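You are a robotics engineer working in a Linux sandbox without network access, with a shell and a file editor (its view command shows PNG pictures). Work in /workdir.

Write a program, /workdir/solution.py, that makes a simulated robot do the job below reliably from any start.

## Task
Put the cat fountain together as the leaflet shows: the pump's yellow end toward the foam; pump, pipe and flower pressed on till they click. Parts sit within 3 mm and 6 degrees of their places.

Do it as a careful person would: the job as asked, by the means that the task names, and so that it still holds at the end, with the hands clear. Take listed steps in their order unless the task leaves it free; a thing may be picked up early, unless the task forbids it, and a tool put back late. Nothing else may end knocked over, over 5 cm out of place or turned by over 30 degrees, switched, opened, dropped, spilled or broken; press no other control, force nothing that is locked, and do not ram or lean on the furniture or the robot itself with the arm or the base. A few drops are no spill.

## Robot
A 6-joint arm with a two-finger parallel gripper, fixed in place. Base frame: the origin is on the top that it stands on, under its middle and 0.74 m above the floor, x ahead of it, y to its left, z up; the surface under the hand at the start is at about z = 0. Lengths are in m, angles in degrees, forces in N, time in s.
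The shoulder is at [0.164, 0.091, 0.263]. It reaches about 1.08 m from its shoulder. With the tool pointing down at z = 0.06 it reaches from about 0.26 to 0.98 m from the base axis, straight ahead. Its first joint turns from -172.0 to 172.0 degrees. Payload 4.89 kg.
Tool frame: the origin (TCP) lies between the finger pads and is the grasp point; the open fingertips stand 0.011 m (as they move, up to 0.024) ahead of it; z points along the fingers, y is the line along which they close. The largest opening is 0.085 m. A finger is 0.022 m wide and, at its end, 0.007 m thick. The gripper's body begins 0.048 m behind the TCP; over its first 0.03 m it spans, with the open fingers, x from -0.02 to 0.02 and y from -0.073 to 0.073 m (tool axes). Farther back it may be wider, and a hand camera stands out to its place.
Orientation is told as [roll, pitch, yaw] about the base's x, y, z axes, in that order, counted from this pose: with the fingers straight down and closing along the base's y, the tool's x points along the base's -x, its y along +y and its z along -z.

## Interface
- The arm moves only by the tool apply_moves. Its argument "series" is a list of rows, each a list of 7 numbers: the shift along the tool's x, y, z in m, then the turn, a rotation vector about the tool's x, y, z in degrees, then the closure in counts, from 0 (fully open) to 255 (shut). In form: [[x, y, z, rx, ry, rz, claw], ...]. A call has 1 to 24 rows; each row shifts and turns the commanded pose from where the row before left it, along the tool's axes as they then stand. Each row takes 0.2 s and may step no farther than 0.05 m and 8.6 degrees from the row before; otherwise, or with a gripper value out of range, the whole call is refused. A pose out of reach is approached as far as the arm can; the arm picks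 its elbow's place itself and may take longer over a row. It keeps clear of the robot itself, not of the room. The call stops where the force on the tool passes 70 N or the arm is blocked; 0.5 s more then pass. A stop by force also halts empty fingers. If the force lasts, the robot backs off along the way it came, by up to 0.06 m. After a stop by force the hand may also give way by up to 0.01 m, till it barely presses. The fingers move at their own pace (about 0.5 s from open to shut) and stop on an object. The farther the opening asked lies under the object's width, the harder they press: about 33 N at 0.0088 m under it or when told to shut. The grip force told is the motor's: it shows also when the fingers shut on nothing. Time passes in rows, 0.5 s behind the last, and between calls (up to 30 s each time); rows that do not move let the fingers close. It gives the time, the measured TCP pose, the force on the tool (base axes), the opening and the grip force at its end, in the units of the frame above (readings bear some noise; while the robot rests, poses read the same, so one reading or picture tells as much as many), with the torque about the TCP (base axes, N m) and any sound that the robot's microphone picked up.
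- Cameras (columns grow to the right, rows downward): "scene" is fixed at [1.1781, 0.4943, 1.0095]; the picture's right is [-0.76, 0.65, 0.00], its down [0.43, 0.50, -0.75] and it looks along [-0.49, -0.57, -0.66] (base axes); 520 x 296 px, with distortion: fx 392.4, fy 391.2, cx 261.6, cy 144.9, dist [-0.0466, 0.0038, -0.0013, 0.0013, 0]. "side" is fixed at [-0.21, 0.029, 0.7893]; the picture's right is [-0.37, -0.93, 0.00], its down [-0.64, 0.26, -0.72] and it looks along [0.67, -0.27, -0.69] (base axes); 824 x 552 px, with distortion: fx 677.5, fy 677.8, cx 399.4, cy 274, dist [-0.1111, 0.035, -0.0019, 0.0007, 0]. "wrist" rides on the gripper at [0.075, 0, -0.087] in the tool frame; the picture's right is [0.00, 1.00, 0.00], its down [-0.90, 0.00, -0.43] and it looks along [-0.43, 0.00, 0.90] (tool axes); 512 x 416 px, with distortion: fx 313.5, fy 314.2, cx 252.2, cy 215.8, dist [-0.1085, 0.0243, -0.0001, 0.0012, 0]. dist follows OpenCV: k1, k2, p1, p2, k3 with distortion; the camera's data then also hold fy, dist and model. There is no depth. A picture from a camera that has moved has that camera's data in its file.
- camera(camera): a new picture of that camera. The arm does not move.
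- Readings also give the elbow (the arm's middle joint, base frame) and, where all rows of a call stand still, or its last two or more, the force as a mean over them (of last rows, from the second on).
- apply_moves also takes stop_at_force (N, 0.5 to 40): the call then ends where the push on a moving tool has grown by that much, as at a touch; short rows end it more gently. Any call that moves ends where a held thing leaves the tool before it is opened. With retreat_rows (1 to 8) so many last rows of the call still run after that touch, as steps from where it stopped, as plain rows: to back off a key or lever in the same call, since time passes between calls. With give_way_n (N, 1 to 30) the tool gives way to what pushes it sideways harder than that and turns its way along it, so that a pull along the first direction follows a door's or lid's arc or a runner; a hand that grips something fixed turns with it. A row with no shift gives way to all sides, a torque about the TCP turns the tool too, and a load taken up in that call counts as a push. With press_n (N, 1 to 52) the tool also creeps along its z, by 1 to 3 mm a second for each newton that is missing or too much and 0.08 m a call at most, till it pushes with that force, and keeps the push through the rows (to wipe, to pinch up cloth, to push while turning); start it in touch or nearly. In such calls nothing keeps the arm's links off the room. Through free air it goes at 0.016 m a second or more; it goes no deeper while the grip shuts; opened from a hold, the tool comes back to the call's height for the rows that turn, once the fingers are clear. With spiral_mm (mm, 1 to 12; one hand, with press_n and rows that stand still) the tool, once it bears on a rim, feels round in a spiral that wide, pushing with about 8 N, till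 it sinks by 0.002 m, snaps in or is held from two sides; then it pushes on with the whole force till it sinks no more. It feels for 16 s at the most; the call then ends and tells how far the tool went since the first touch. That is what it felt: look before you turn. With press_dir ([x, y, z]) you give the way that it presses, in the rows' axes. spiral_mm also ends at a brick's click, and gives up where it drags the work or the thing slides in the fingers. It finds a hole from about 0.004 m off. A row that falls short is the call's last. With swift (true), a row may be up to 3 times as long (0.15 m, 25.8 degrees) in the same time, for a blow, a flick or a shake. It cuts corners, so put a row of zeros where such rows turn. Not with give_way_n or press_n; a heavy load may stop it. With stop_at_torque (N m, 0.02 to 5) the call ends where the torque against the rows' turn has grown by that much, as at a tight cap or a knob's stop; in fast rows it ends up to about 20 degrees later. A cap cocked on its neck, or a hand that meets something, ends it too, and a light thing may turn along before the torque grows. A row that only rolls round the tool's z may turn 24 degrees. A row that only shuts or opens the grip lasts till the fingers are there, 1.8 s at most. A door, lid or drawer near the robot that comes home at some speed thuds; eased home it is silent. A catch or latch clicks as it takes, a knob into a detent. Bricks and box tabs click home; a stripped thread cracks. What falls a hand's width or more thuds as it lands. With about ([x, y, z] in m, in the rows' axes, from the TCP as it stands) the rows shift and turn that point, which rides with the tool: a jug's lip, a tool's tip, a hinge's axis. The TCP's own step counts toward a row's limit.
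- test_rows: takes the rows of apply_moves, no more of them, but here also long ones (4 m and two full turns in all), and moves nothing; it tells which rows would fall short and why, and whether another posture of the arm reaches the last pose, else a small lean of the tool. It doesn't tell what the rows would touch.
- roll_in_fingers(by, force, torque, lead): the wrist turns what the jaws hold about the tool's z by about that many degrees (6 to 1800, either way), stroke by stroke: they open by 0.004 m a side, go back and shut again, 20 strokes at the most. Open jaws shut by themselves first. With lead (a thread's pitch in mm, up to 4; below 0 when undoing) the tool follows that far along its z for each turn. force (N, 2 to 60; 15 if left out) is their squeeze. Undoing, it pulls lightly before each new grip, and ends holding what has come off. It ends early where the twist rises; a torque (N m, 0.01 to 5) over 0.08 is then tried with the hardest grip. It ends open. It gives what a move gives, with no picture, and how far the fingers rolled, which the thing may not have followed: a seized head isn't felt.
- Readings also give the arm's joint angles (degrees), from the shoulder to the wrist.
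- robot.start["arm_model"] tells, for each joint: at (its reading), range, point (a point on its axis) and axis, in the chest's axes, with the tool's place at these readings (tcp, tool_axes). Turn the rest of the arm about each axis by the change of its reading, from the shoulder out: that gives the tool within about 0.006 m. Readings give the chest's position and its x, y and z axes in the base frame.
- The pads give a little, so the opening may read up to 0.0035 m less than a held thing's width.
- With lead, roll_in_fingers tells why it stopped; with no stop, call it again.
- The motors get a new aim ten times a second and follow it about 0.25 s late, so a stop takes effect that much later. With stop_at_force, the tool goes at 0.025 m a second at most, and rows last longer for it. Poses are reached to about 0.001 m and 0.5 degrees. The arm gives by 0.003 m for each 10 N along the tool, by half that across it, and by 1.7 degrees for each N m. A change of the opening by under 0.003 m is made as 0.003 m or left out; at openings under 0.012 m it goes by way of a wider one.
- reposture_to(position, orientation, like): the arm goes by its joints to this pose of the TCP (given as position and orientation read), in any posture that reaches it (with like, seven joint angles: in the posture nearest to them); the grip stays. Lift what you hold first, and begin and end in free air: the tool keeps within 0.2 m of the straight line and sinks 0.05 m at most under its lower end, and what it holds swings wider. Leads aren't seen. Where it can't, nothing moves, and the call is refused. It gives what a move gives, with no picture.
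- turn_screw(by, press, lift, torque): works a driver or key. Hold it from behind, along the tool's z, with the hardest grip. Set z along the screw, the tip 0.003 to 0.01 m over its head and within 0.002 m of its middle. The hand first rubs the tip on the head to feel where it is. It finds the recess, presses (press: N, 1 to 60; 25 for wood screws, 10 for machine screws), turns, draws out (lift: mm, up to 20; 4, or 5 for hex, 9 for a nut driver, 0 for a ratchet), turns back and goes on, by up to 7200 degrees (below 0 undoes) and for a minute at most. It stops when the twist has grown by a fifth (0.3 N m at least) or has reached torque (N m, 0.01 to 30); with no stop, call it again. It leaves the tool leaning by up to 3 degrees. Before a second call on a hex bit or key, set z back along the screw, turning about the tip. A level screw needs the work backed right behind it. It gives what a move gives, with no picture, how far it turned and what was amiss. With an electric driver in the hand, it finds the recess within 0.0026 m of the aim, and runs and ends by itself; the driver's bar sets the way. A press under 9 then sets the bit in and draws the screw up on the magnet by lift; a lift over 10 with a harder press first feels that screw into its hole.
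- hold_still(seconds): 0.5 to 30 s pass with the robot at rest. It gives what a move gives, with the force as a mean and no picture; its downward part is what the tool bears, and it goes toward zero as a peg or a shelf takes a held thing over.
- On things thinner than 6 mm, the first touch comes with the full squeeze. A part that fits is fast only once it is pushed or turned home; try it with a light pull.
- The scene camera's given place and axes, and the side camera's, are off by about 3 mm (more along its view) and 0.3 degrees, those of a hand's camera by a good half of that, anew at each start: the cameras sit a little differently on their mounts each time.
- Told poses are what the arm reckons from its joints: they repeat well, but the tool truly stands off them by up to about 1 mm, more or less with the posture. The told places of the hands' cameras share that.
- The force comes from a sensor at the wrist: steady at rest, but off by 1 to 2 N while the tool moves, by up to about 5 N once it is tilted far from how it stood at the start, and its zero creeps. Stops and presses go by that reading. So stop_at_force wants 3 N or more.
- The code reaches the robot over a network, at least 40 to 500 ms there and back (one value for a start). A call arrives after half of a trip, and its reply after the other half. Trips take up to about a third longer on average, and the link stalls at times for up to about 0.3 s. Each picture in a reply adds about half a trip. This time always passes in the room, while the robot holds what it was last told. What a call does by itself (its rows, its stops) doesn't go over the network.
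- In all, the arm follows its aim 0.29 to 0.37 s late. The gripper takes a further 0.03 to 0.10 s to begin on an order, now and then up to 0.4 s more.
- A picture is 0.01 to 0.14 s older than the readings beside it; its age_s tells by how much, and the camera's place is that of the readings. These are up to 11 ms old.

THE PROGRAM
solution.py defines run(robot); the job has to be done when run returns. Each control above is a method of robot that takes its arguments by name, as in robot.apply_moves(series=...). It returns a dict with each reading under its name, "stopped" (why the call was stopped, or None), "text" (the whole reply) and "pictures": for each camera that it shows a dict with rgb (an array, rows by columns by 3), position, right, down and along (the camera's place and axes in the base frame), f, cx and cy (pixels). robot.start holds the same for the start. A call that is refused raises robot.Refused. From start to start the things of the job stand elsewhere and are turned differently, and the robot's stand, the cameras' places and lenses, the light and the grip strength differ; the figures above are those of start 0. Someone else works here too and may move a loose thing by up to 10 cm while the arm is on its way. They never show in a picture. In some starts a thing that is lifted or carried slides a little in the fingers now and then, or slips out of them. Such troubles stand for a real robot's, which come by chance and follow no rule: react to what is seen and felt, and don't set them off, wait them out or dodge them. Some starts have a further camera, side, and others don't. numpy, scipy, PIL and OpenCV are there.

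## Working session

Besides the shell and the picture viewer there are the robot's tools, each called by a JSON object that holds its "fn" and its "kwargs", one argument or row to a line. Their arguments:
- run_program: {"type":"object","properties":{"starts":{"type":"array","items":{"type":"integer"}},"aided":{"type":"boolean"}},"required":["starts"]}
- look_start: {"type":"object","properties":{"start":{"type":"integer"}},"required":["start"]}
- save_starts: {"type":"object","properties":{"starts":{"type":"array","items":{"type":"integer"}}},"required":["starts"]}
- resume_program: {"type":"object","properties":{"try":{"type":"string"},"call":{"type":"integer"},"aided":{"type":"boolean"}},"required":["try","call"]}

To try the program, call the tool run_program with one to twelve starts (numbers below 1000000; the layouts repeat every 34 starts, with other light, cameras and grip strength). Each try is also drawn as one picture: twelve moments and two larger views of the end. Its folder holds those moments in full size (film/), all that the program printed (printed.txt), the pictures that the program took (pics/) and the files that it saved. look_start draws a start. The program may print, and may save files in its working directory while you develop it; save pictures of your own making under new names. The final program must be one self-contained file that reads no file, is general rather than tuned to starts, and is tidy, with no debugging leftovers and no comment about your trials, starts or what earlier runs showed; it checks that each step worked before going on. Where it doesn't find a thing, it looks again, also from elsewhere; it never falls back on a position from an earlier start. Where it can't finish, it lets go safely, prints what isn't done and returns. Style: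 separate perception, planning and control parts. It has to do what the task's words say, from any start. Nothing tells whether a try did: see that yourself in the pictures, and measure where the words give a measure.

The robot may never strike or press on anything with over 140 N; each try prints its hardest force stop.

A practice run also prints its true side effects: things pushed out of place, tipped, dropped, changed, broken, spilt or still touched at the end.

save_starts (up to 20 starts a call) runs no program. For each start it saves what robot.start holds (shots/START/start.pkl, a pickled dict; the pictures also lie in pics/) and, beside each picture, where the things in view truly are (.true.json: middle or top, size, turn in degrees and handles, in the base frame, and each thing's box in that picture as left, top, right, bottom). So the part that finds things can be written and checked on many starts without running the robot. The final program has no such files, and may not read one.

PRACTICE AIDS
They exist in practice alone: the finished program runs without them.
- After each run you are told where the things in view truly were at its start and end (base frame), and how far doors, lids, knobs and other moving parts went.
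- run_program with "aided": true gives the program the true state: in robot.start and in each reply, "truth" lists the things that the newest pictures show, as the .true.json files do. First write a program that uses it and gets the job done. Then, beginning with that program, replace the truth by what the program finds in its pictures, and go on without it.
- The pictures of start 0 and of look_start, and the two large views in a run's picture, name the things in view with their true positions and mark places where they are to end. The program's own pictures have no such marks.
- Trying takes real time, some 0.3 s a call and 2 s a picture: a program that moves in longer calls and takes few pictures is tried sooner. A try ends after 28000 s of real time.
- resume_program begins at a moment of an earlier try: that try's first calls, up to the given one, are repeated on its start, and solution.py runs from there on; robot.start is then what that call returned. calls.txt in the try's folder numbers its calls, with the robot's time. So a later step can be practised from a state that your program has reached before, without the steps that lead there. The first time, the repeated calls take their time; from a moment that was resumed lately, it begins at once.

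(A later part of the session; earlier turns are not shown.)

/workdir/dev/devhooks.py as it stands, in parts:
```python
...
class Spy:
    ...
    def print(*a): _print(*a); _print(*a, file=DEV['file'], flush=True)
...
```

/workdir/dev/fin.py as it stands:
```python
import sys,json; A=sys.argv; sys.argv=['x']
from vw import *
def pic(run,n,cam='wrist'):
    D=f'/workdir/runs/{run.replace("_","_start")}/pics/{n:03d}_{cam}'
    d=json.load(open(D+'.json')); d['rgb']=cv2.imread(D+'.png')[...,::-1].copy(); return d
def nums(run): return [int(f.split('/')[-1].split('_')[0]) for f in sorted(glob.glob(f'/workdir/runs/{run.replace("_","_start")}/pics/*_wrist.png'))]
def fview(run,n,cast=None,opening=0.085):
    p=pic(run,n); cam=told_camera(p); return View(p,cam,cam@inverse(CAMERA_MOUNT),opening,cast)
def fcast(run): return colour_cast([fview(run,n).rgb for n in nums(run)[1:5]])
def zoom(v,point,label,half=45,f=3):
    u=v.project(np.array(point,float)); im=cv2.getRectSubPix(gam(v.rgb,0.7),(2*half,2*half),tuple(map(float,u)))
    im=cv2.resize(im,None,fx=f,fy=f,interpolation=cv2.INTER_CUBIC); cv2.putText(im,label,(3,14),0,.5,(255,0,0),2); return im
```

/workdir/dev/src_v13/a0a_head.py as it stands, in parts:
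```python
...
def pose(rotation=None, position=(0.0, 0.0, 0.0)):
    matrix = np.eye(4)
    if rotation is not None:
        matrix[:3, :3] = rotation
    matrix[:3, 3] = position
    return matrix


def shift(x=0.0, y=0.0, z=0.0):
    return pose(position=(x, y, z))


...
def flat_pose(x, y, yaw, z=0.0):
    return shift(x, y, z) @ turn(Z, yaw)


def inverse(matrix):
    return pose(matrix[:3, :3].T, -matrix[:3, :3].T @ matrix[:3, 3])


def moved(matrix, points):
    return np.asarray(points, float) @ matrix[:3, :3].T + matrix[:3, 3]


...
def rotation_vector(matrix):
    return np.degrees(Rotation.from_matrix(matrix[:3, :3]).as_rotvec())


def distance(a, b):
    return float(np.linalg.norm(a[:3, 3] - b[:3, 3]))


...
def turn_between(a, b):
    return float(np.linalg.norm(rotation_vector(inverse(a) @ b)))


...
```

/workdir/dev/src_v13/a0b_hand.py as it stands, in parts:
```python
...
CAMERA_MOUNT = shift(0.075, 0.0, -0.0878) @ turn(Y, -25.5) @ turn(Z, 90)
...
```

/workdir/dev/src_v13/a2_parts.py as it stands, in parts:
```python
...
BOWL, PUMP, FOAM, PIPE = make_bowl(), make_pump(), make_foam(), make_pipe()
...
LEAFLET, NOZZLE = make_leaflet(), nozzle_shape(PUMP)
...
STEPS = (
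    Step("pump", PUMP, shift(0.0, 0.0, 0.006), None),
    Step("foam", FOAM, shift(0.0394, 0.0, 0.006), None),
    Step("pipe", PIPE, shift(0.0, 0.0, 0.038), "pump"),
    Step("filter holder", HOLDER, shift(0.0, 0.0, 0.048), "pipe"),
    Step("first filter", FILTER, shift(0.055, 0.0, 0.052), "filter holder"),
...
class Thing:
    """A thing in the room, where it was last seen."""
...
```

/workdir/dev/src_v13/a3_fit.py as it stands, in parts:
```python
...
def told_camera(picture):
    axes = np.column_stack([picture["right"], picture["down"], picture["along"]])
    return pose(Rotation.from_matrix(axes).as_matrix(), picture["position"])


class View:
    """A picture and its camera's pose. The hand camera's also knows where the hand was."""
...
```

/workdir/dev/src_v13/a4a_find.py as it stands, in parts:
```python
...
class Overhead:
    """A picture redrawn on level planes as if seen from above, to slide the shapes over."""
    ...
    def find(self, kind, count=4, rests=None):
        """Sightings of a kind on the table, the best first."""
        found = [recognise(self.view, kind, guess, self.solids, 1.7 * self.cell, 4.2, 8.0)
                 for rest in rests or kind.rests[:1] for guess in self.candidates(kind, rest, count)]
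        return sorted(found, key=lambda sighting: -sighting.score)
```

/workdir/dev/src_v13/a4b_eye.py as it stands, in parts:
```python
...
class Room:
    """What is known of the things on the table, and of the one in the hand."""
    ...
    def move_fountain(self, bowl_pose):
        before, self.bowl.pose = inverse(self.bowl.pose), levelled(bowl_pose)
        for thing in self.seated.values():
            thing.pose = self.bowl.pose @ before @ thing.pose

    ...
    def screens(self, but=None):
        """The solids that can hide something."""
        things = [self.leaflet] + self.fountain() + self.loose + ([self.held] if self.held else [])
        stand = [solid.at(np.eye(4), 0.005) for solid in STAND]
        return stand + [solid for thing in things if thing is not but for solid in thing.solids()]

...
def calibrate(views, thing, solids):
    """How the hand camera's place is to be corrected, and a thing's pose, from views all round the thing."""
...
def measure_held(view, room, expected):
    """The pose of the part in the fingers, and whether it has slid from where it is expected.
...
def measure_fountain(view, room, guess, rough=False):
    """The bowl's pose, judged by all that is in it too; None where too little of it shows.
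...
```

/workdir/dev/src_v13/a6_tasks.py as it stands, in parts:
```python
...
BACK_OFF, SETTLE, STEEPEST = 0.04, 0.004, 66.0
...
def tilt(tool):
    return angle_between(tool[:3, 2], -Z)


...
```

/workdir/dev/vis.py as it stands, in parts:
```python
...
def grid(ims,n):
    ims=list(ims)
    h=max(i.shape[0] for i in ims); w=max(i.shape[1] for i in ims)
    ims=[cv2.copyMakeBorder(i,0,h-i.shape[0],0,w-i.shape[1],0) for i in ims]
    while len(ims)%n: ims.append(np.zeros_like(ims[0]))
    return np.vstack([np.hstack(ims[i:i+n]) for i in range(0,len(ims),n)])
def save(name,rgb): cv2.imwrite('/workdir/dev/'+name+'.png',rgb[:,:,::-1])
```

{"fn": "run_program", "kwargs": {
  "starts": [155,148,156,157,158,159,160,161,162,163]
}}

```text
start 155: the program ran to its end; ended at 380 s after 239 calls; force stops 0; side effects: none; picture: runs/050_start155/film.png
truly, at the start (base frame, m): fountain bowl middle [0.21, -0.536, 0.035], turned 3.0 degrees; foam strainer middle [0.163, -0.248, 0.014], turned 36.0 degrees; filter holder middle [0.21, -0.784, 0.015], turned -61.0 degrees; carbon filter middle [0.467, -0.509, 0.008], turned 69.0 degrees; carbon filter middle [0.374, -0.834, 0.008], turned 174.0 degrees; drinking dish middle [0.44, -0.258, 0.017], turned -29.0 degrees; fountain pump middle [0.163, -0.369, 0.02], turned -105.0 degrees; riser pipe middle [0.541, -0.857, 0.011], turned 15.0 degrees; flower spout middle [0.449, -0.683, 0.014], turned 14.0 degrees; ribbed drying mat middle [0.42, 0.03, 0.003], turned -89.0 degrees
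truly, at the end (base frame, m): fountain bowl middle [0.21, -0.536, 0.035], turned 3.0 degrees; foam strainer middle [0.249, -0.534, 0.02], turned 3.0 degrees; filter holder middle [0.21, -0.536, 0.063], turned 3.0 degrees; carbon filter middle [0.265, -0.533, 0.06], turned 3.0 degrees; carbon filter middle [0.155, -0.54, 0.06], turned -177.0 degrees; drinking dish middle [0.21, -0.536, 0.081], turned 3.0 degrees; fountain pump middle [0.21, -0.536, 0.026], turned 3.0 degrees; riser pipe middle [0.21, -0.536, 0.076], turned 131.0 degrees; flower spout middle [0.21, -0.536, 0.118], turned 3.0 degrees
filter holder: the part has been moved
The fountain is put together.

start 148: the program ran to its end; ended at 408 s after 227 calls; force stops 0; side effects: none; picture: runs/050_start148/film.png
truly, at the start (base frame, m): fountain bowl middle [0.537, -0.154, 0.035], turned 2.0 degrees; foam strainer middle [0.79, -0.26, 0.014], turned 128.0 degrees; filter holder middle [0.245, -0.253, 0.015], turned 158.0 degrees; carbon filter middle [0.419, -0.439, 0.008], turned 35.0 degrees; carbon filter middle [0.141, -0.488, 0.008], turned -106.0 degrees; drinking dish middle [0.649, -0.394, 0.017], turned 5.0 degrees; fountain pump middle [0.715, -0.271, 0.02], turned 175.0 degrees; riser pipe middle [0.147, -0.393, 0.011], turned -164.0 degrees; flower spout middle [0.491, -0.325, 0.014], turned -97.0 degrees; leaflet middle [0.541, -0.642, 0.133], turned 179.0 degrees
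truly, at the end (base frame, m): fountain bowl middle [0.537, -0.154, 0.035], turned 2.0 degrees; foam strainer middle [0.577, -0.153, 0.02], turned 2.0 degrees; filter holder middle [0.537, -0.154, 0.063], turned -178.0 degrees; carbon filter middle [0.592, -0.152, 0.06], turned 2.0 degrees; carbon filter middle [0.483, -0.157, 0.06], turned 2.0 degrees; drinking dish middle [0.537, -0.154, 0.081], turned 2.0 degrees; fountain pump middle [0.537, -0.154, 0.026], turned 2.0 degrees; riser pipe middle [0.537, -0.154, 0.076], turned 144.0 degrees; flower spout middle [0.537, -0.154, 0.118], turned -58.0 degrees
foam: the part has been moved
The fountain is put together.

start 156: the program ran to its end; ended at 627 s after 368 calls; force stops 0; side effects: none; picture: runs/050_start156/film.png
truly, at the start (base frame, m): fountain bowl middle [0.18, -0.484, 0.035], turned -55.0 degrees; foam strainer middle [0.268, -0.309, 0.014], turned -173.0 degrees; filter holder middle [0.102, -0.729, 0.015], turned 162.0 degrees; carbon filter middle [0.408, -0.586, 0.008], turned 93.0 degrees; carbon filter middle [0.375, -0.835, 0.008], turned -158.0 degrees; drinking dish middle [0.404, -0.418, 0.017], turned 83.0 degrees; fountain pump middle [0.48, -0.225, 0.02], turned -122.0 degrees; riser pipe middle [0.455, -0.928, 0.011], turned -81.0 degrees; flower spout middle [0.321, -0.681, 0.014], turned -180.0 degrees
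truly, at the end (base frame, m): fountain bowl middle [0.18, -0.484, 0.035], turned -55.0 degrees; foam strainer middle [0.202, -0.516, 0.02], turned 125.0 degrees; filter holder middle [0.18, -0.485, 0.063], turned 125.0 degrees; carbon filter middle [0.212, -0.53, 0.06], turned 125.0 degrees; carbon filter middle [0.149, -0.44, 0.06], turned 125.0 degrees; drinking dish middle [0.18, -0.484, 0.081], turned -55.0 degrees; fountain pump middle [0.18, -0.484, 0.026], turned -54.0 degrees; riser pipe middle [0.18, -0.484, 0.076], turned 117.0 degrees; flower spout middle [0.18, -0.484, 0.118], turned -174.0 degrees
first filter: the part has slipped on the way
then: the part has left the fingers
second filter: the part has slipped on the way
then: the part has left the fingers
The fountain is put together.

start 157: the program ran to its end; ended at 415 s after 216 calls; force stops 0; side effects: none; picture: runs/050_start157/film.png
truly, at the start (base frame, m): fountain bowl middle [0.568, -0.106, 0.035], turned 149.0 degrees; foam strainer middle [0.819, -0.275, 0.014], turned 73.0 degrees; filter holder middle [0.29, -0.166, 0.015], turned -93.0 degrees; carbon filter middle [0.395, -0.437, 0.008], turned -90.0 degrees; carbon filter middle [0.226, -0.506, 0.008], turned 95.0 degrees; drinking dish middle [0.588, -0.415, 0.017], turned -170.0 degrees; fountain pump middle [0.81, -0.182, 0.02], turned -132.0 degrees; riser pipe middle [0.184, -0.287, 0.038], turned -153.0 degrees; flower spout middle [0.332, -0.363, 0.014], turned 6.0 degrees; leaflet middle [0.629, -0.627, 0.133], turned -179.0 degrees
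truly, at the end (base frame, m): fountain bowl middle [0.568, -0.106, 0.035], turned 149.0 degrees; foam strainer middle [0.534, -0.086, 0.02], turned 149.0 degrees; filter holder middle [0.568, -0.107, 0.063], turned -31.0 degrees; carbon filter middle [0.521, -0.079, 0.06], turned -31.0 degrees; carbon filter middle [0.615, -0.135, 0.06], turned 149.0 degrees; drinking dish middle [0.568, -0.107, 0.081], turned 149.0 degrees; fountain pump middle [0.568, -0.106, 0.026], turned 149.0 degrees; riser pipe middle [0.568, -0.106, 0.076], turned -99.0 degrees; flower spout middle [0.568, -0.106, 0.118], turned 29.0 degrees
second filter: the part has slipped on the way
then: the part has left the fingers
The fountain is put together.

start 158: the program ran to its end; ended at 999 s after 511 calls; force stops 0; side effects: none; picture: runs/050_start158/film.png
truly, at the start (base frame, m): fountain bowl middle [0.38, -0.473, 0.035], turned 57.0 degrees; foam strainer middle [0.485, -0.31, 0.014], turned 140.0 degrees; filter holder middle [0.364, -0.709, 0.015], turned 5.0 degrees; carbon filter middle [0.464, -0.921, 0.008], turned -28.0 degrees; carbon filter middle [0.509, -0.745, 0.008], turned -173.0 degrees; drinking dish middle [0.266, -0.193, 0.017], turned -155.0 degrees; fountain pump middle [0.504, -0.233, 0.02], turned -133.0 degrees; riser pipe middle [0.174, -0.867, 0.011], turned 32.0 degrees; flower spout middle [0.307, -0.907, 0.014], turned 92.0 degrees; ribbed drying mat middle [0.42, 0.03, 0.003], turned -89.0 degrees
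truly, at the end (base frame, m): fountain bowl middle [0.383, -0.467, 0.035], turned 58.0 degrees; foam strainer middle [0.405, -0.434, 0.02], turned 58.0 degrees; filter holder middle [0.383, -0.468, 0.063], turned 58.0 degrees; carbon filter middle [0.354, -0.514, 0.06], turned -122.0 degrees; carbon filter middle [0.413, -0.421, 0.06], turned -122.0 degrees; drinking dish middle [0.383, -0.467, 0.081], turned -122.0 degrees; fountain pump middle [0.383, -0.467, 0.026], turned 58.0 degrees; riser pipe middle [0.383, -0.467, 0.076], turned -168.0 degrees; flower spout middle [0.383, -0.467, 0.118], turned 118.0 degrees; leaflet middle [0.671, -0.577, 0.133], turned -86.0 degrees
pump: the part has slipped on the way
then: the part has left the fingers
foam: the part cannot go in as it is held
foam: the part cannot go in as it is held
foam: the part has been moved
foam: the part is not where it was seen
foam: the part does not sit right
foam: the part has slipped on the way
then: the part has left the fingers
foam: there is no way to take the part there
The fountain is put together.

start 159: the program ran to its end; ended at 538 s after 264 calls; force stops 0; side effects: none; picture: runs/050_start159/film.png
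truly, at the start (base frame, m): fountain bowl middle [0.62, 0.421, 0.035], turned 64.0 degrees; foam strainer middle [0.86, 0.324, 0.014], turned 111.0 degrees; filter holder middle [0.448, 0.226, 0.015], turned -28.0 degrees; carbon filter middle [0.586, 0.068, 0.008], turned 32.0 degrees; carbon filter middle [0.471, -0.09, 0.008], turned 153.0 degrees; drinking dish middle [0.69, 0.181, 0.017], turned 44.0 degrees; fountain pump middle [0.955, 0.39, 0.02], turned -129.0 degrees; riser pipe middle [0.343, -0.171, 0.011], turned 178.0 degrees; flower spout middle [0.274, 0.192, 0.014], turned 156.0 degrees; leaflet middle [0.824, -0.049, 0.133], turned -133.0 degrees; long oak board middle [0.248, -0.276, 0.008], turned -136.0 degrees
truly, at the end (base frame, m): fountain bowl middle [0.621, 0.422, 0.035], turned 64.0 degrees; foam strainer middle [0.637, 0.457, 0.02], turned 64.0 degrees; filter holder middle [0.62, 0.421, 0.063], turned -115.0 degrees; carbon filter middle [0.644, 0.471, 0.06], turned 64.0 degrees; carbon filter middle [0.597, 0.372, 0.06], turned -116.0 degrees; drinking dish middle [0.621, 0.422, 0.081], turned 64.0 degrees; fountain pump middle [0.621, 0.422, 0.026], turned 65.0 degrees; riser pipe middle [0.621, 0.422, 0.076], turned 43.0 degrees; flower spout middle [0.621, 0.422, 0.118], turned -175.0 degrees
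foam: the part has slipped on the way
then: the part has left the fingers
pipe: the part has slipped on the way
then: the part has left the fingers
The fountain is put together.

start 160: the program ran to its end; ended at 442 s after 249 calls; force stops 0; side effects: none; picture: runs/050_start160/film.png
truly, at the start (base frame, m): fountain bowl middle [0.588, -0.182, 0.035], turned 164.0 degrees; foam strainer middle [0.781, -0.27, 0.014], turned 60.0 degrees; filter holder middle [0.297, -0.17, 0.015], turned -162.0 degrees; carbon filter middle [0.533, -0.398, 0.008], turned 171.0 degrees; carbon filter middle [0.309, -0.462, 0.008], turned -29.0 degrees; drinking dish middle [0.714, -0.424, 0.017], turned 171.0 degrees; fountain pump middle [0.913, -0.341, 0.02], turned 142.0 degrees; riser pipe middle [0.394, -0.36, 0.011], turned -70.0 degrees; flower spout middle [0.162, -0.474, 0.014], turned 93.0 degrees
truly, at the end (base frame, m): fountain bowl middle [0.588, -0.182, 0.035], turned 164.0 degrees; foam strainer middle [0.549, -0.172, 0.02], turned -16.0 degrees; filter holder middle [0.589, -0.182, 0.063], turned 164.0 degrees; carbon filter middle [0.536, -0.166, 0.06], turned 164.0 degrees; carbon filter middle [0.641, -0.197, 0.06], turned -16.0 degrees; drinking dish middle [0.588, -0.182, 0.081], turned 163.0 degrees; fountain pump middle [0.588, -0.182, 0.026], turned 163.0 degrees; riser pipe middle [0.588, -0.182, 0.076], turned -140.0 degrees; flower spout middle [0.588, -0.182, 0.118], turned 164.0 degrees
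pipe: the part has swung round in the fingers
The fountain is put together.

start 161: the program ran to its end; ended at 340 s after 212 calls; force stops 0; side effects: none; picture: runs/050_start161/film.png
truly, at the start (base frame, m): fountain bowl middle [0.639, -0.241, 0.035], turned 0.0 degrees; foam strainer middle [0.591, -0.545, 0.014], turned -88.0 degrees; filter holder middle [0.31, -0.223, 0.015], turned 171.0 degrees; carbon filter middle [0.405, -0.464, 0.008], turned 151.0 degrees; carbon filter middle [0.189, -0.49, 0.008], turned 104.0 degrees; drinking dish middle [0.667, -0.429, 0.017], turned 175.0 degrees; fountain pump middle [0.944, -0.249, 0.02], turned 36.0 degrees; riser pipe middle [0.169, -0.287, 0.038], turned 158.0 degrees; flower spout middle [0.144, -0.372, 0.014], turned 12.0 degrees; long oak board middle [-0.02, -0.42, 0.008], turned 179.0 degrees
truly, at the end (base frame, m): fountain bowl middle [0.639, -0.241, 0.035], turned 0.0 degrees; foam strainer middle [0.679, -0.241, 0.02], turned -180.0 degrees; filter holder middle [0.639, -0.241, 0.063], turned -180.0 degrees; carbon filter middle [0.694, -0.241, 0.06], turned -180.0 degrees; carbon filter middle [0.584, -0.241, 0.06], turned -179.0 degrees; drinking dish middle [0.639, -0.241, 0.081], turned 180.0 degrees; fountain pump middle [0.639, -0.241, 0.026], turned -1.0 degrees; riser pipe middle [0.639, -0.241, 0.076], turned -143.0 degrees; flower spout middle [0.639, -0.241, 0.118], turned 61.0 degrees
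The fountain is put together.

start 162: the program ran to its end; ended at 428 s after 225 calls; force stops 0; side effects: none; picture: runs/050_start162/film.png
truly, at the start (base frame, m): fountain bowl middle [0.557, -0.133, 0.035], turned -15.0 degrees; foam strainer middle [0.77, -0.213, 0.014], turned -28.0 degrees; filter holder middle [0.286, -0.225, 0.015], turned -81.0 degrees; carbon filter middle [0.561, -0.295, 0.008], turned 62.0 degrees; carbon filter middle [0.157, -0.423, 0.008], turned -128.0 degrees; drinking dish middle [0.807, -0.34, 0.017], turned 6.0 degrees; fountain pump middle [0.847, -0.485, 0.02], turned -118.0 degrees; riser pipe middle [0.242, -0.067, 0.038], turned -168.0 degrees; flower spout middle [0.135, -0.3, 0.014], turned -109.0 degrees
truly, at the end (base frame, m): fountain bowl middle [0.557, -0.133, 0.035], turned -15.0 degrees; foam strainer middle [0.596, -0.143, 0.02], turned 166.0 degrees; filter holder middle [0.558, -0.133, 0.063], turned -15.0 degrees; carbon filter middle [0.611, -0.147, 0.06], turned -14.0 degrees; carbon filter middle [0.505, -0.12, 0.06], turned -15.0 degrees; drinking dish middle [0.558, -0.132, 0.081], turned -15.0 degrees; fountain pump middle [0.557, -0.133, 0.026], turned -15.0 degrees; riser pipe middle [0.557, -0.133, 0.076], turned -151.0 degrees; flower spout middle [0.557, -0.133, 0.118], turned -15.0 degrees; leaflet middle [0.543, -0.542, 0.133], turned -179.0 degrees
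pump: there is no way to take the part there
pump: there is no way to take the part there
foam: the part has been moved
The fountain is put together.

start 163: the program ran to its end; ended at 497 s after 268 calls; force stops 0; side effects: none; picture: runs/050_start163/film.png
truly, at the start (base frame, m): fountain bowl middle [0.129, -0.437, 0.035], turned -169.0 degrees; foam strainer middle [0.303, -0.205, 0.014], turned -174.0 degrees; filter holder middle [0.123, -0.677, 0.015], turned -176.0 degrees; carbon filter middle [0.352, -0.538, 0.008], turned 96.0 degrees; carbon filter middle [0.3, -0.907, 0.008], turned 40.0 degrees; drinking dish middle [0.525, -0.157, 0.017], turned -176.0 degrees; fountain pump middle [0.448, -0.318, 0.02], turned -92.0 degrees; riser pipe middle [0.369, -0.74, 0.011], turned -46.0 degrees; flower spout middle [0.461, -0.711, 0.014], turned 93.0 degrees
truly, at the end (base frame, m): fountain bowl middle [0.129, -0.437, 0.035], turned -169.0 degrees; foam strainer middle [0.091, -0.444, 0.02], turned -169.0 degrees; filter holder middle [0.129, -0.437, 0.063], turned -169.0 degrees; carbon filter middle [0.076, -0.447, 0.06], turned 11.0 degrees; carbon filter middle [0.183, -0.427, 0.06], turned 11.0 degrees; drinking dish middle [0.129, -0.437, 0.081], turned -169.0 degrees; fountain pump middle [0.129, -0.437, 0.026], turned -169.0 degrees; riser pipe middle [0.129, -0.437, 0.076], turned -11.0 degrees; flower spout middle [0.129, -0.437, 0.118], turned 71.0 degrees
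dish: the part has been moved
The fountain is put together.
```

```bash
cd /workdir/dev; python3 - <<'E'
from fin import *
r='050_158'
ns=nums(r); print(len(ns))
out=[]
for n in ns:
    p=pic(r,n); t=told_camera(p)@inverse(CAMERA_MOUNT)
    out.append(f"{n}:{t[0,3]:.2f},{t[1,3]:.2f},{t[2,3]:.2f}")
print(' '.join(out[:135]))
E
```

```text
175
0:0.43,-0.13,0.29 3:0.41,-0.48,0.20 6:0.35,-0.49,0.15 8:0.29,-0.49,0.27 12:0.41,-0.46,0.12 15:0.39,-0.46,0.34 18:0.43,-0.31,0.31 21:0.23,-0.77,0.32 24:0.60,-0.71,0.34 27:0.50,-0.23,0.15 29:0.50,-0.23,0.08 35:0.50,-0.23,0.11 38:0.48,-0.29,0.12 43:0.50,-0.30,0.20 46:0.51,-0.29,0.13 49:0.43,-0.24,0.13 51:0.46,-0.22,0.14 55:0.49,-0.24,0.15 57:0.49,-0.24,0.08 63:0.49,-0.24,0.11 66:0.38,-0.47,0.13 69:0.38,-0.47,0.06 82:0.38,-0.47,0.12 84:0.50,-0.34,0.15 86:0.50,-0.34,0.08 89:0.50,-0.34,0.08 94:0.50,-0.34,0.11 98:0.40,-0.44,0.13 101:0.40,-0.44,0.07 107:0.40,-0.44,0.06 109:0.40,-0.44,0.06 113:0.50,-0.34,0.06 121:0.37,-0.50,0.22 123:0.52,-0.36,0.14 125:0.51,-0.36,0.08 127:0.52,-0.36,0.08 133:0.51,-0.36,0.11 136:0.40,-0.45,0.13 141:0.40,-0.44,0.06 143:0.40,-0.44,0.06 146:0.51,-0.35,0.06 154:0.37,-0.50,0.22 157:0.49,-0.33,0.14 159:0.51,-0.35,0.08 161:0.46,-0.29,0.14 163:0.40,-0.30,0.18 165:0.32,-0.43,0.18 168:0.42,-0.53,0.20 170:0.35,-0.44,0.19 172:0.29,-0.24,0.18 175:0.58,-0.48,0.20 177:0.44,-0.28,0.15 179:0.45,-0.28,0.08 185:0.45,-0.29,0.11 188:0.40,-0.44,0.14 191:0.40,-0.44,0.07 199:0.40,-0.44,0.12 202:0.38,-0.47,0.15 204:0.39,-0.45,0.09 210:0.40,-0.45,0.09 214:0.43,-0.42,0.20 216:0.47,-0.46,0.20 219:0.39,-0.46,0.20 221:0.50,-0.34,0.20 223:0.41,-0.49,0.12 225:0.40,-0.48,0.13 229:0.42,-0.41,0.13 231:0.43,-0.42,0.20 233:0.51,-0.42,0.20 236:0.39,-0.46,0.20 238:0.47,-0.46,0.20 240:0.46,-0.38,0.20 242:0.34,-0.50,0.20 245:0.54,-0.34,0.18 247:0.34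,-0.47,0.20 249:0.41,-0.49,0.12 251:0.38,-0.45,0.13 255:0.42,-0.41,0.13 257:0.61,-0.53,0.20 259:0.38,-0.48,0.12 262:0.42,-0.41,0.13 265:0.38,-0.43,0.13 267:0.51,-0.68,0.18 270:0.22,-0.26,0.19 272:0.38,-0.57,0.19 274:0.38,-0.45,0.13 276:0.38,-0.48,0.12 278:0.42,-0.41,0.13 281:0.24,-0.74,0.20 283:0.59,-0.43,0.19 286:0.59,-0.64,0.20 288:0.33,-0.50,0.12 292:0.41,-0.52,0.13 294:0.35,-0.49,0.12 296:0.10,-0.39,0.18 298:0.58,-0.36,0.20 302:0.30,-0.51,0.20 304:0.41,-0.49,0.12 306:0.38,-0.45,0.13 309:0.42,-0.41,0.13 311:0.31,-0.46,0.18 314:0.59,-0.72,0.20 316:0.29,-0.16,0.15 318:0.39,-0.54,0.20 320:0.59,-0.55,0.19 322:0.44,-0.82,0.19 325:0.43,-0.64,0.11 328:0.37,-0.71,0.11 330:0.34,-0.64,0.11 333:0.10,-0.34,0.15 336:0.60,-0.71,0.19 338:0.09,-0.63,0.18 340:0.13,-0.95,0.20 342:0.26,-0.69,0.09 344:0.37,-0.65,0.09 346:0.39,-0.46,0.11 348:0.41,-0.46,0.11 351:0.38,-0.45,0.11 353:0.41,-0.44,0.15 355:0.40,-0.44,0.08 357:0.40,-0.44,0.08 359:0.40,-0.44,0.08 364:0.40,-0.44,0.13 366:0.17,-0.55,0.07 374:0.12,-0.58,0.11 376:0.22,-0.58,0.11 379:0.19,-0.50,0.11 381:0.17,-0.55,0.15 383:0.17,-0.55,0.08 388:0.17,-0.55,0.11 390:0.41,-0.43,0.13 394:0.41,-0.43,0.06 400:0.40,-0.43,0.12 403:0.27,-0.81,0.09 405:0.22,-0.84,0.05
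```

View /workdir/runs/050_start158/film.png

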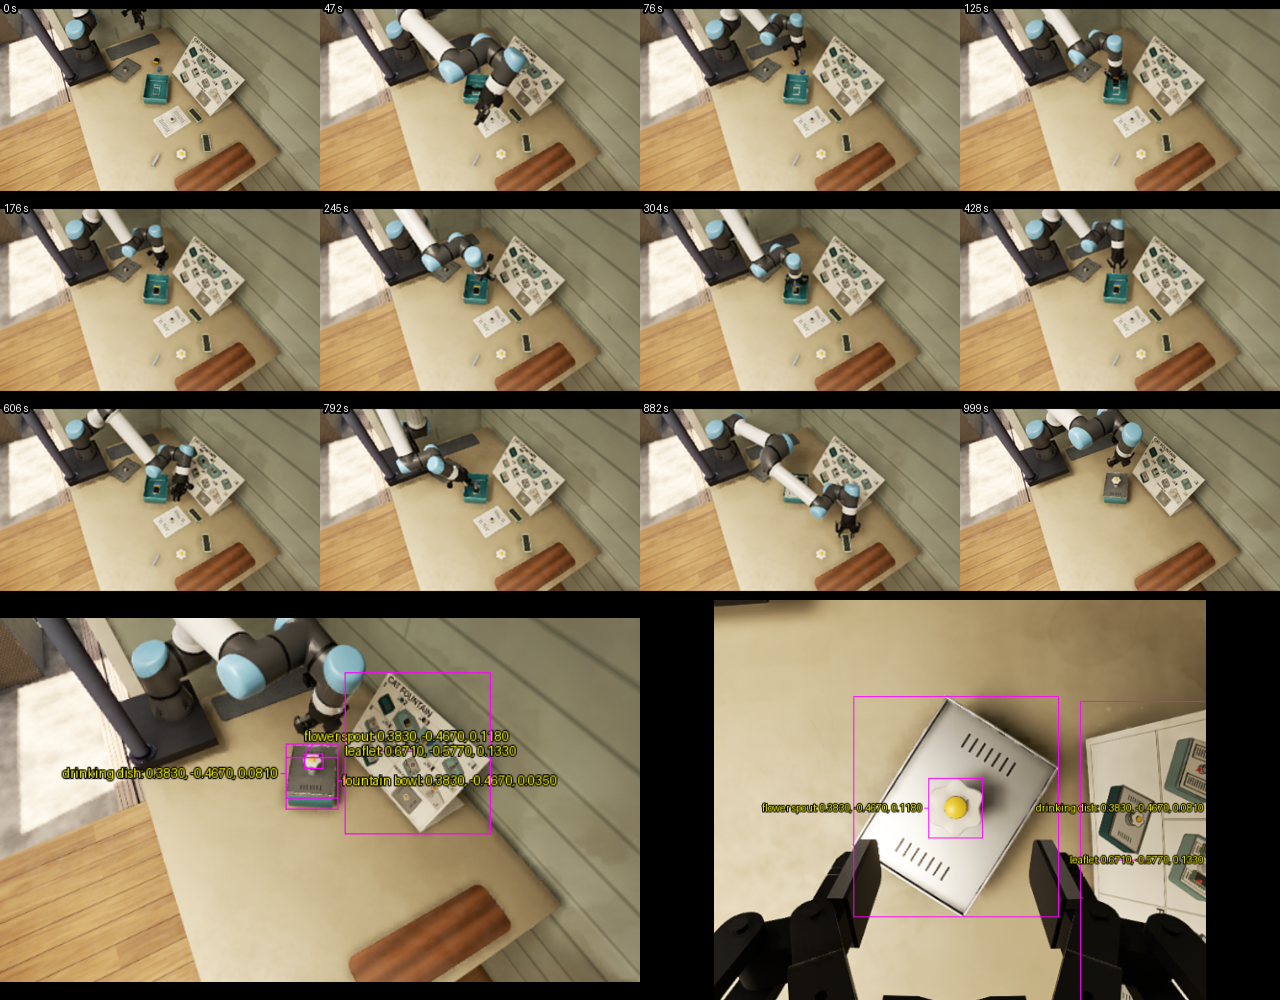

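```bash
cd /workdir/dev; python3 - <<'E'
from fin import *
r='050_158'
ims=[]
for n in [86,94,98,101,107,109,133,141,143,159,185,191,199,204,214,355]:
    p=pic(r,n); im=gam(p['rgb'],0.8)[80:400,96:416].copy(); im=cv2.resize(im,(440,440)); cv2.putText(im,str(n),(5,20),0,.7,(255,0,0),2); ims.append(im)
save('a',grid(ims,4))
E
```

```text
(no output)
```

View /workdir/dev/a.png

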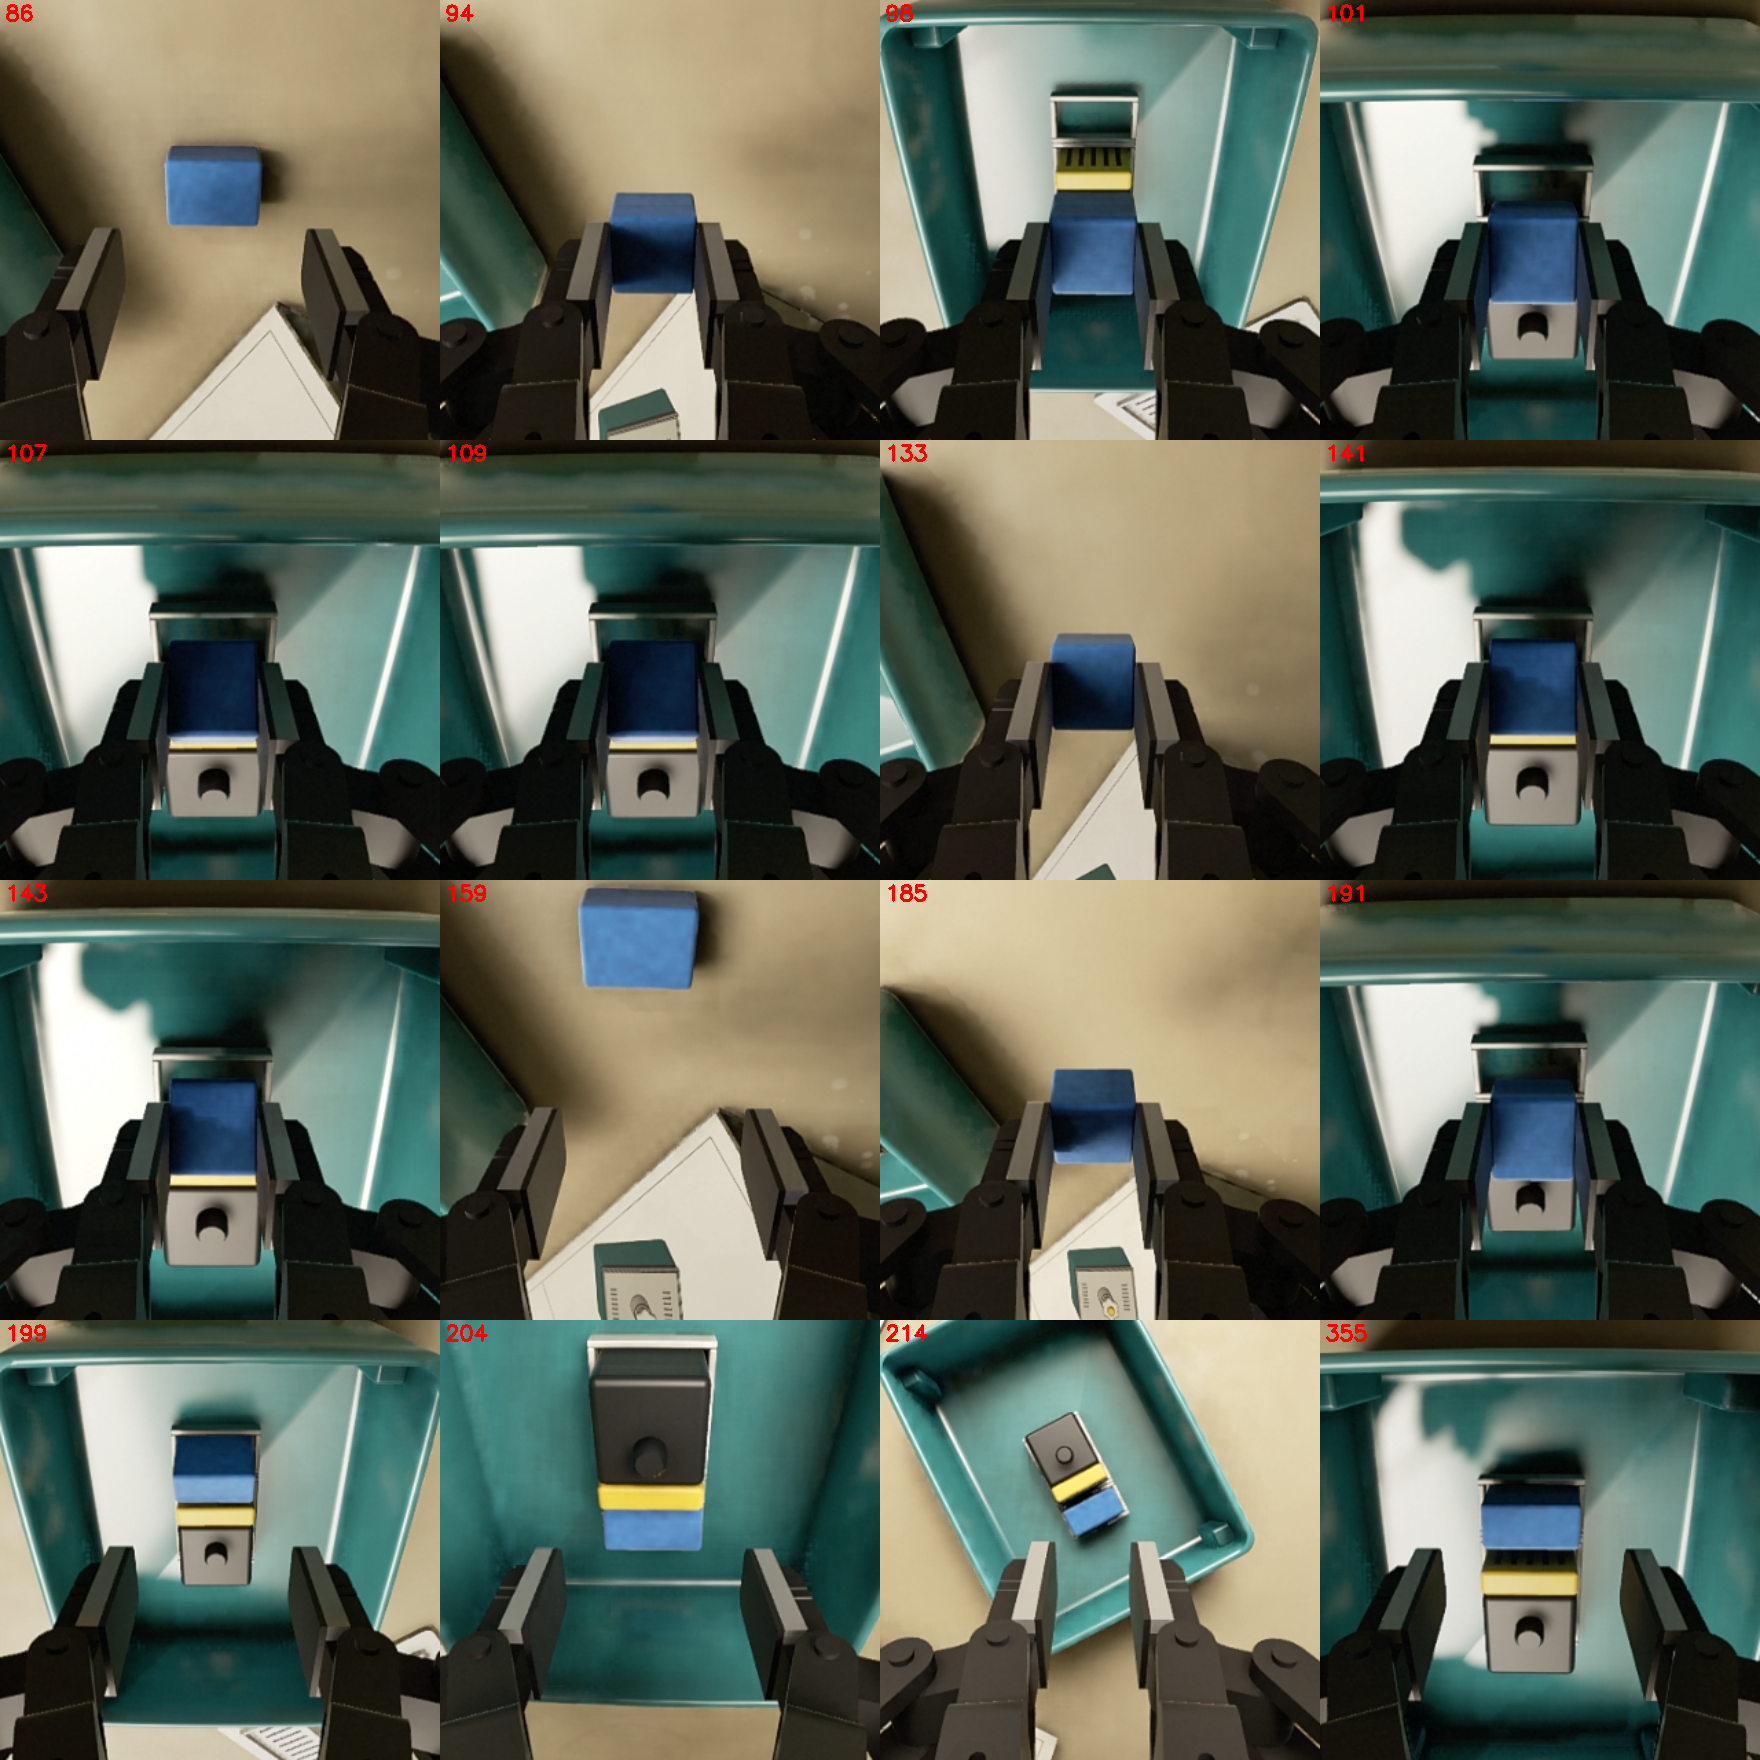

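```bash
cd /workdir/dev; grep -n "^FOAM\|^def foam_holds\|^def foam_shape" -A7 src/a2_parts.py | head -50; cat > t_158.py <<'E'
from fin import *
np.set_printoptions(suppress=True,precision=2)
r='050_158'; cast=fcast(r)
bowl=Thing(BOWL,flat_pose(0.38,-0.473,57)); leaf=Thing(LEAFLET,flat_pose(0.671,-0.577,-86))
room=Room(bowl,leaf)
vs=[fview(r,n,cast) for n in (3,6,8,12)]
corr,found=calibrate(vs,bowl,room.screens(bowl)); room.bowl.pose=found.pose; B0=found.pose.copy()
room.seated['pump']=Thing(PUMP,room.bowl.pose@STEPS[0].seat)
def V(n,op):
    p=pic(r,n); cam=told_camera(p); return View(p,cam@corr,cam@inverse(CAMERA_MOUNT),op,cast)
for n in (66,82,98,101,107,109,121,136,141,143,154,188,191,199,202,214,353,364,390,394,400):
    v=V(n,0.035); f=measure_fountain(v,room,room.bowl.pose,True)
    if f and f.score>0.3: room.move_fountain(f.pose)
    e=inverse(B0)@room.bowl.pose; t=inverse(room.bowl.pose)@v.tool
    cam=moved(t,(0.079,0,-0.097))
    print('##',n,None if not f else round(f.score,2),np.round(e[:2,3]*1e3,1),'tool',np.round(t[:3,3]*1e3,1),'z',np.round(t[:3,2],2),'cam',np.round(cam*1e3))
E
python3 t_158.py 2>&1 | grep '##'
```

```text
145:def foam_shape(thickness=0.018, width=0.036):
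146-    shape = Shape(0.0015)
147-    shape.block((-thickness / 2, -width / 2, 0.0), (thickness / 2, width / 2, 0.028), 0.0018)
148-    shape.paint(BLUE, ((-0.004, 0.004), (-0.011, 0.0, 0.011), (0.009, 0.019)))
149-    return shape
150-
151-
152-def make_foam():
## 66 0.54 [-0.1 -0.1] tool [  0.5   1.9 132. ] z [-0.01  0.   -1.  ] cam [ 80.   2. 228.]
## 82 0.59 [-0.4 -0.1] tool [  1.6   0.5 122.3] z [-0.01 -0.   -1.  ] cam [ 81.   1. 219.]
## 98 0.47 [-0.1 -0. ] tool [ 39.    0.3 132.3] z [-0.1 -0.  -1. ] cam [127.   1. 221.]
## 101 0.39 [-0.1  0.1] tool [41.   0.1 65.6] z [-0.1  -0.   -0.99] cam [129.   0. 154.]
## 107 0.37 [-0.7 -0.6] tool [38.5  0.8 56.7] z [-0.1 -0.  -1. ] cam [126.   1. 146.]
## 109 0.35 [-1.1 -0.4] tool [38.8  0.3 56.6] z [-0.1 -0.  -1. ] cam [127.  -0. 146.]
## 121 0.77 [-0.5 -0.1] tool [-29.4  -2.6 218.8] z [ 0.43  0.02 -0.9 ] cam [ -0.  -1. 340.]
## 136 0.42 [-0.5 -0.1] tool [ 33.1  -0.3 132.6] z [ 0.2  -0.   -0.98] cam [ 92.   0. 243.]
## 141 0.41 [-0.9 -0.2] tool [35.8  0.1 62.8] z [ 0.06 -0.   -1.  ] cam [108.   0. 165.]
## 143 0.42 [-0.9 -0.3] tool [36.  -0.  62.7] z [ 0.07 -0.   -1.  ] cam [109.   0. 165.]
## 154 0.76 [-0.7  0.4] tool [-28.9  -1.8 218.8] z [ 0.43  0.03 -0.9 ] cam [  1.  -0. 340.]
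## 188 0.46 [-0.5 -0.1] tool [ 41.2  -0.3 137.7] z [-0.11  0.   -0.99] cam [130.  -2. 226.]
## 191 0.39 [-0.6 -0.4] tool [43.2 -0.9 70.8] z [-0.11 -0.   -0.99] cam [132.  -1. 159.]
## 199 0.52 [-1.1 -0.2] tool [ 44.1   1.  124.2] z [-0.11  0.   -0.99] cam [133.   0. 212.]
## 202 0.64 [-0.6 -0.1] tool [  1.5  -0.4 153.3] z [ 0.24 -0.   -0.97] cam [-98.  -0. 229.]
## 214 0.65 [6.4 0.5] tool [ 62.3 -11.9 198.9] z [-0.38  0.2  -0.9 ] cam [ 36.   2. 321.]
## 353 0.56 [6.  0.7] tool [ 34.7  -9.  152.2] z [ 0.04  0.07 -1.  ] cam [110. -13. 252.]
## 364 0.44 [6.2 0.9] tool [ 36.6  -0.1 130.1] z [ 0.22 -0.   -0.98] cam [ 92.   0. 242.]
## 390 0.45 [6.3 0.4] tool [ 40.6  -1.2 132.4] z [-0.  0. -1.] cam [120.  -1. 229.]
## 394 0.39 [6.4 0.4] tool [41.   0.2 59.5] z [-0.  0. -1.] cam [120.   0. 156.]
## 400 0.53 [6.2 0.6] tool [ 39.9   0.1 123. ] z [ 0.01 -0.   -1.  ] cam [118.   0. 221.]
```

```bash
cd /workdir/dev; sed -n 152,166p src/a2_parts.py; cat > t_158b.py <<'E'
exec(open('t_158.py').read().split('for n in (66')[0])
for first,rest in ((89,(94,98,101,107,109)),(127,(133,136,141,143)),(179,(185,188,191)),(383,(388,390,394))):
    v=V(first,0.054); c=moved(v.tool,(0,0,0.055))
    f=max(Overhead(v,c[:2],0.05,0.0015,[]).find(FOAM,3,FOAM.rests),key=lambda f:f.score)
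    want=v.tool@shift(z=BACK_OFF)
    best=min(FOAM.holds,key=lambda h:distance(f.pose@h.tool,want)+turn_between(f.pose@h.tool,want)/300)
    print('## pick',first,round(f.score,2),'tilt',round(tilt(v.tool),1),'hold',np.round(best.tool[:3,3]*1e3,1),np.round(best.tool[:3,2],2),'miss',round(distance(f.pose@best.tool,want)*1e3,1))
    thing=Thing(FOAM,f.pose); room.held,room.hold=thing,best; g=best.tool
    for n in rest:
        v=V(n,0.031); found,slid=measure_held(v,room,v.tool@inverse(g))
        g2=inverse(found.pose)@v.tool; d=inverse(best.tool)@g2
        e=inverse(room.bowl.pose)@found.pose
        print('##   ',n,round(found.score,2),slid,np.round(d[:3,3]*1e3,1),np.round(rotation_vector(d),1),'in bowl',np.round(e[:3,3]*1e3,1),np.round(e[:3,2],2))
        if slid: g=g2
E
python3 t_158b.py 2>&1 | grep '##\|Error'; sed -n 70,125p ../runs/050_start158/calls.txt | tr '\n' ';' | cut -c1-1500
```

```text
def make_foam():
    holds = pinches(0, 0, 0.013, 0.036, (0, 180)) + pinches(0, 0, 0.013, 0.018, (90, 270), cost=0.3)
    tumbles = [shift(z=height) @ turn(axis, angle) @ shift(z=-0.014)
               for axis, height in ((Y, 0.009), (X, 0.018)) for angle in (-90, 90)]
    holds += [hold for rest, width, yaw in zip(tumbles, (0.036, 0.036, 0.018, 0.018), (0, 0, 90, 90))
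              for hold in pinches(*moved(rest, 0.02 * Z)[:2], 0.003, width, (yaw, yaw + 180), 2.0, rest, SLANTS)]
    holds += fingertip_holds(0.014, 0.036, 0) + fingertip_holds(0.014, 0.018, 90)
    return Kind("foam", foam_shape(), 180, holds, tumbles=tumbles, entry=0.008, pushes=(3.5,), soft=True)


def make_pipe():
    shape = Shape(0.0015, turned=True)
    shape.cylinder(0.012, 0.0, 0.009, crease=0.6)
    shape.cylinder(0.009, 0.009, 0.066, ends=(0, 1), crease=0.6)
    shape.cylinder(0.005, 0.066, 0.0745, ends=(0, 1))
## pick 89 0.45 tilt 0.2 hold [ 0.   0.  36.6] [ 0.  0. -1.] miss 0.8
##    94 0.67 True [-4.  -0.  -4.1] [-0.2 17.  -0.5] in bowl [176.2 -33.7  73.1] [0.1  0.27 0.96]
##    98 0.64 False [-3.7 -0.1 -4.2] [-0.2 17.  -0.5] in bowl [26.8  0.3 93.3] [ 0.38 -0.    0.92]
##    101 0.59 True [-2.7  0.1 -1.2] [-0.1 16.8 -0.1] in bowl [28.9  0.4 29.7] [ 0.38 -0.    0.92]
##    107 0.45 False [-2.   0.8 -1.4] [-0.1 16.8 -0.1] in bowl [25.3  0.9 20.8] [ 0.38 -0.    0.93]
##    109 0.46 False [-2.   0.8 -1.4] [-0.1 16.8 -0.1] in bowl [25.3  0.9 20.7] [ 0.38 -0.    0.93]
## pick 127 0.36 tilt 15.1 hold [-6.1  0.  36.8] [ 0.26 -0.   -0.97] miss 2.8
##    133 0.61 True [-1.9 -0.  -1.3] [-0.  11.1  0.2] in bowl [168.3 -48.4  76.5] [0.07 0.18 0.98]
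##    136 0.49 False [-2.  -0.  -1.3] [-0.  11.1  0.2] in bowl [31.2 -0.6 94.2] [0.26 0.   0.97]
##    141 0.56 False [-0.4 -0.  -1.3] [-0.  11.1  0.1] in bowl [26.7 -0.1 25.2] [0.38 0.   0.92]
##    143 0.55 False [-0.4 -0.  -1.3] [-0.  11.1  0.1] in bowl [27.  -0.3 25. ] [0.38 0.   0.92]
## pick 179 0.37 tilt 15.1 hold [ 3.3 -0.  38.6] [-0.26  0.   -0.97] miss 2.2
##    185 0.61 True [-0.6  1.3 -5.5] [-0.6  7.1  1.1] in bowl [187.9  34.9  71.7] [0.06 0.11 0.99]
##    188 0.58 False [-0.5  1.4 -5.5] [-0.6  7.   1.1] in bowl [38.   1.7 93.5] [-0.03 -0.02  1.  ]
##    191 0.53 True [0.9 1.4 0.4] [-0.7  7.2  0.6] in bowl [39.7  0.4 32.8] [-0.03 -0.01  1.  ]
## pick 383 0.8 tilt 0.1 hold [ 0.   0.  36.6] [ 0.  0. -1.] miss 0.4
##    388 0.58 False [-0.1 -0.  -0.1] [-0.   0.1  0. ] in bowl [-181.2  134.5   76.3] [ 0. -0.  1.]
##    390 0.59 False [ 0.4 -0.   0. ] [ 0.  0. -0.] in bowl [46.5 -0.3 95.9] [ 0. -0.  1.]
##    394 0.57 False [-0.  0. -0.] [-0.   0.1  0. ] in bowl [47.3  1.1 22.9] [ 0. -0.  1.]
70 148.6 s camera;71 150.0 s apply_moves;72 152.1 s apply_moves;73 153.8 s apply_moves;74 155.6 s apply_moves;75 155.7 s camera;76 156.7 s apply_moves;77 160.3 s apply_moves;78 160.4 s camera;79 161.7 s apply_moves;80 163.4 s apply_moves;81 163.5 s camera;82 164.5 s apply_moves;83 165.7 s apply_moves;84 167.2 s apply_moves;85 168.3 s apply_moves;86 168.4 s camera;87 169.4 s apply_moves;88 169.6 s camera;89 171.9 s apply_moves;90 176.0 s apply_moves;91 176.1 s camera;92 177.2 s apply_moves;93 178.3 s apply_moves;94 180.3 s apply_moves;95 181.4 s apply_moves;96 182.8 s apply_moves;97 186.3 s apply_moves;98 186.4 s camera;99 189.7 s apply_moves;100 189.7 s camera;101 191.8 s apply_moves;102 191.8 s camera;103 193.2 s apply_moves;104 193.3 s camera;105 194.7 s apply_moves;106 197.0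 s apply_moves;107 198.7 s apply_moves;108 200.7 s apply_moves;109 200.8 s camera;110 201.8 s apply_moves;111 205.6 s apply_moves;112 205.6 s camera;113 206.6 s apply_moves;114 208.0 s apply_moves;115 210.3 s apply_moves;116 210.3 s camera;117 211.3 s apply_moves;118 211.5 s camera;119 213.9 s apply_moves;120 218.1 s apply_moves;121 218.2 s camera;122 219.2 s apply_moves;123 220.3 s apply_moves;124 222.0 s apply_moves;125 223.1 s apply_moves;
```

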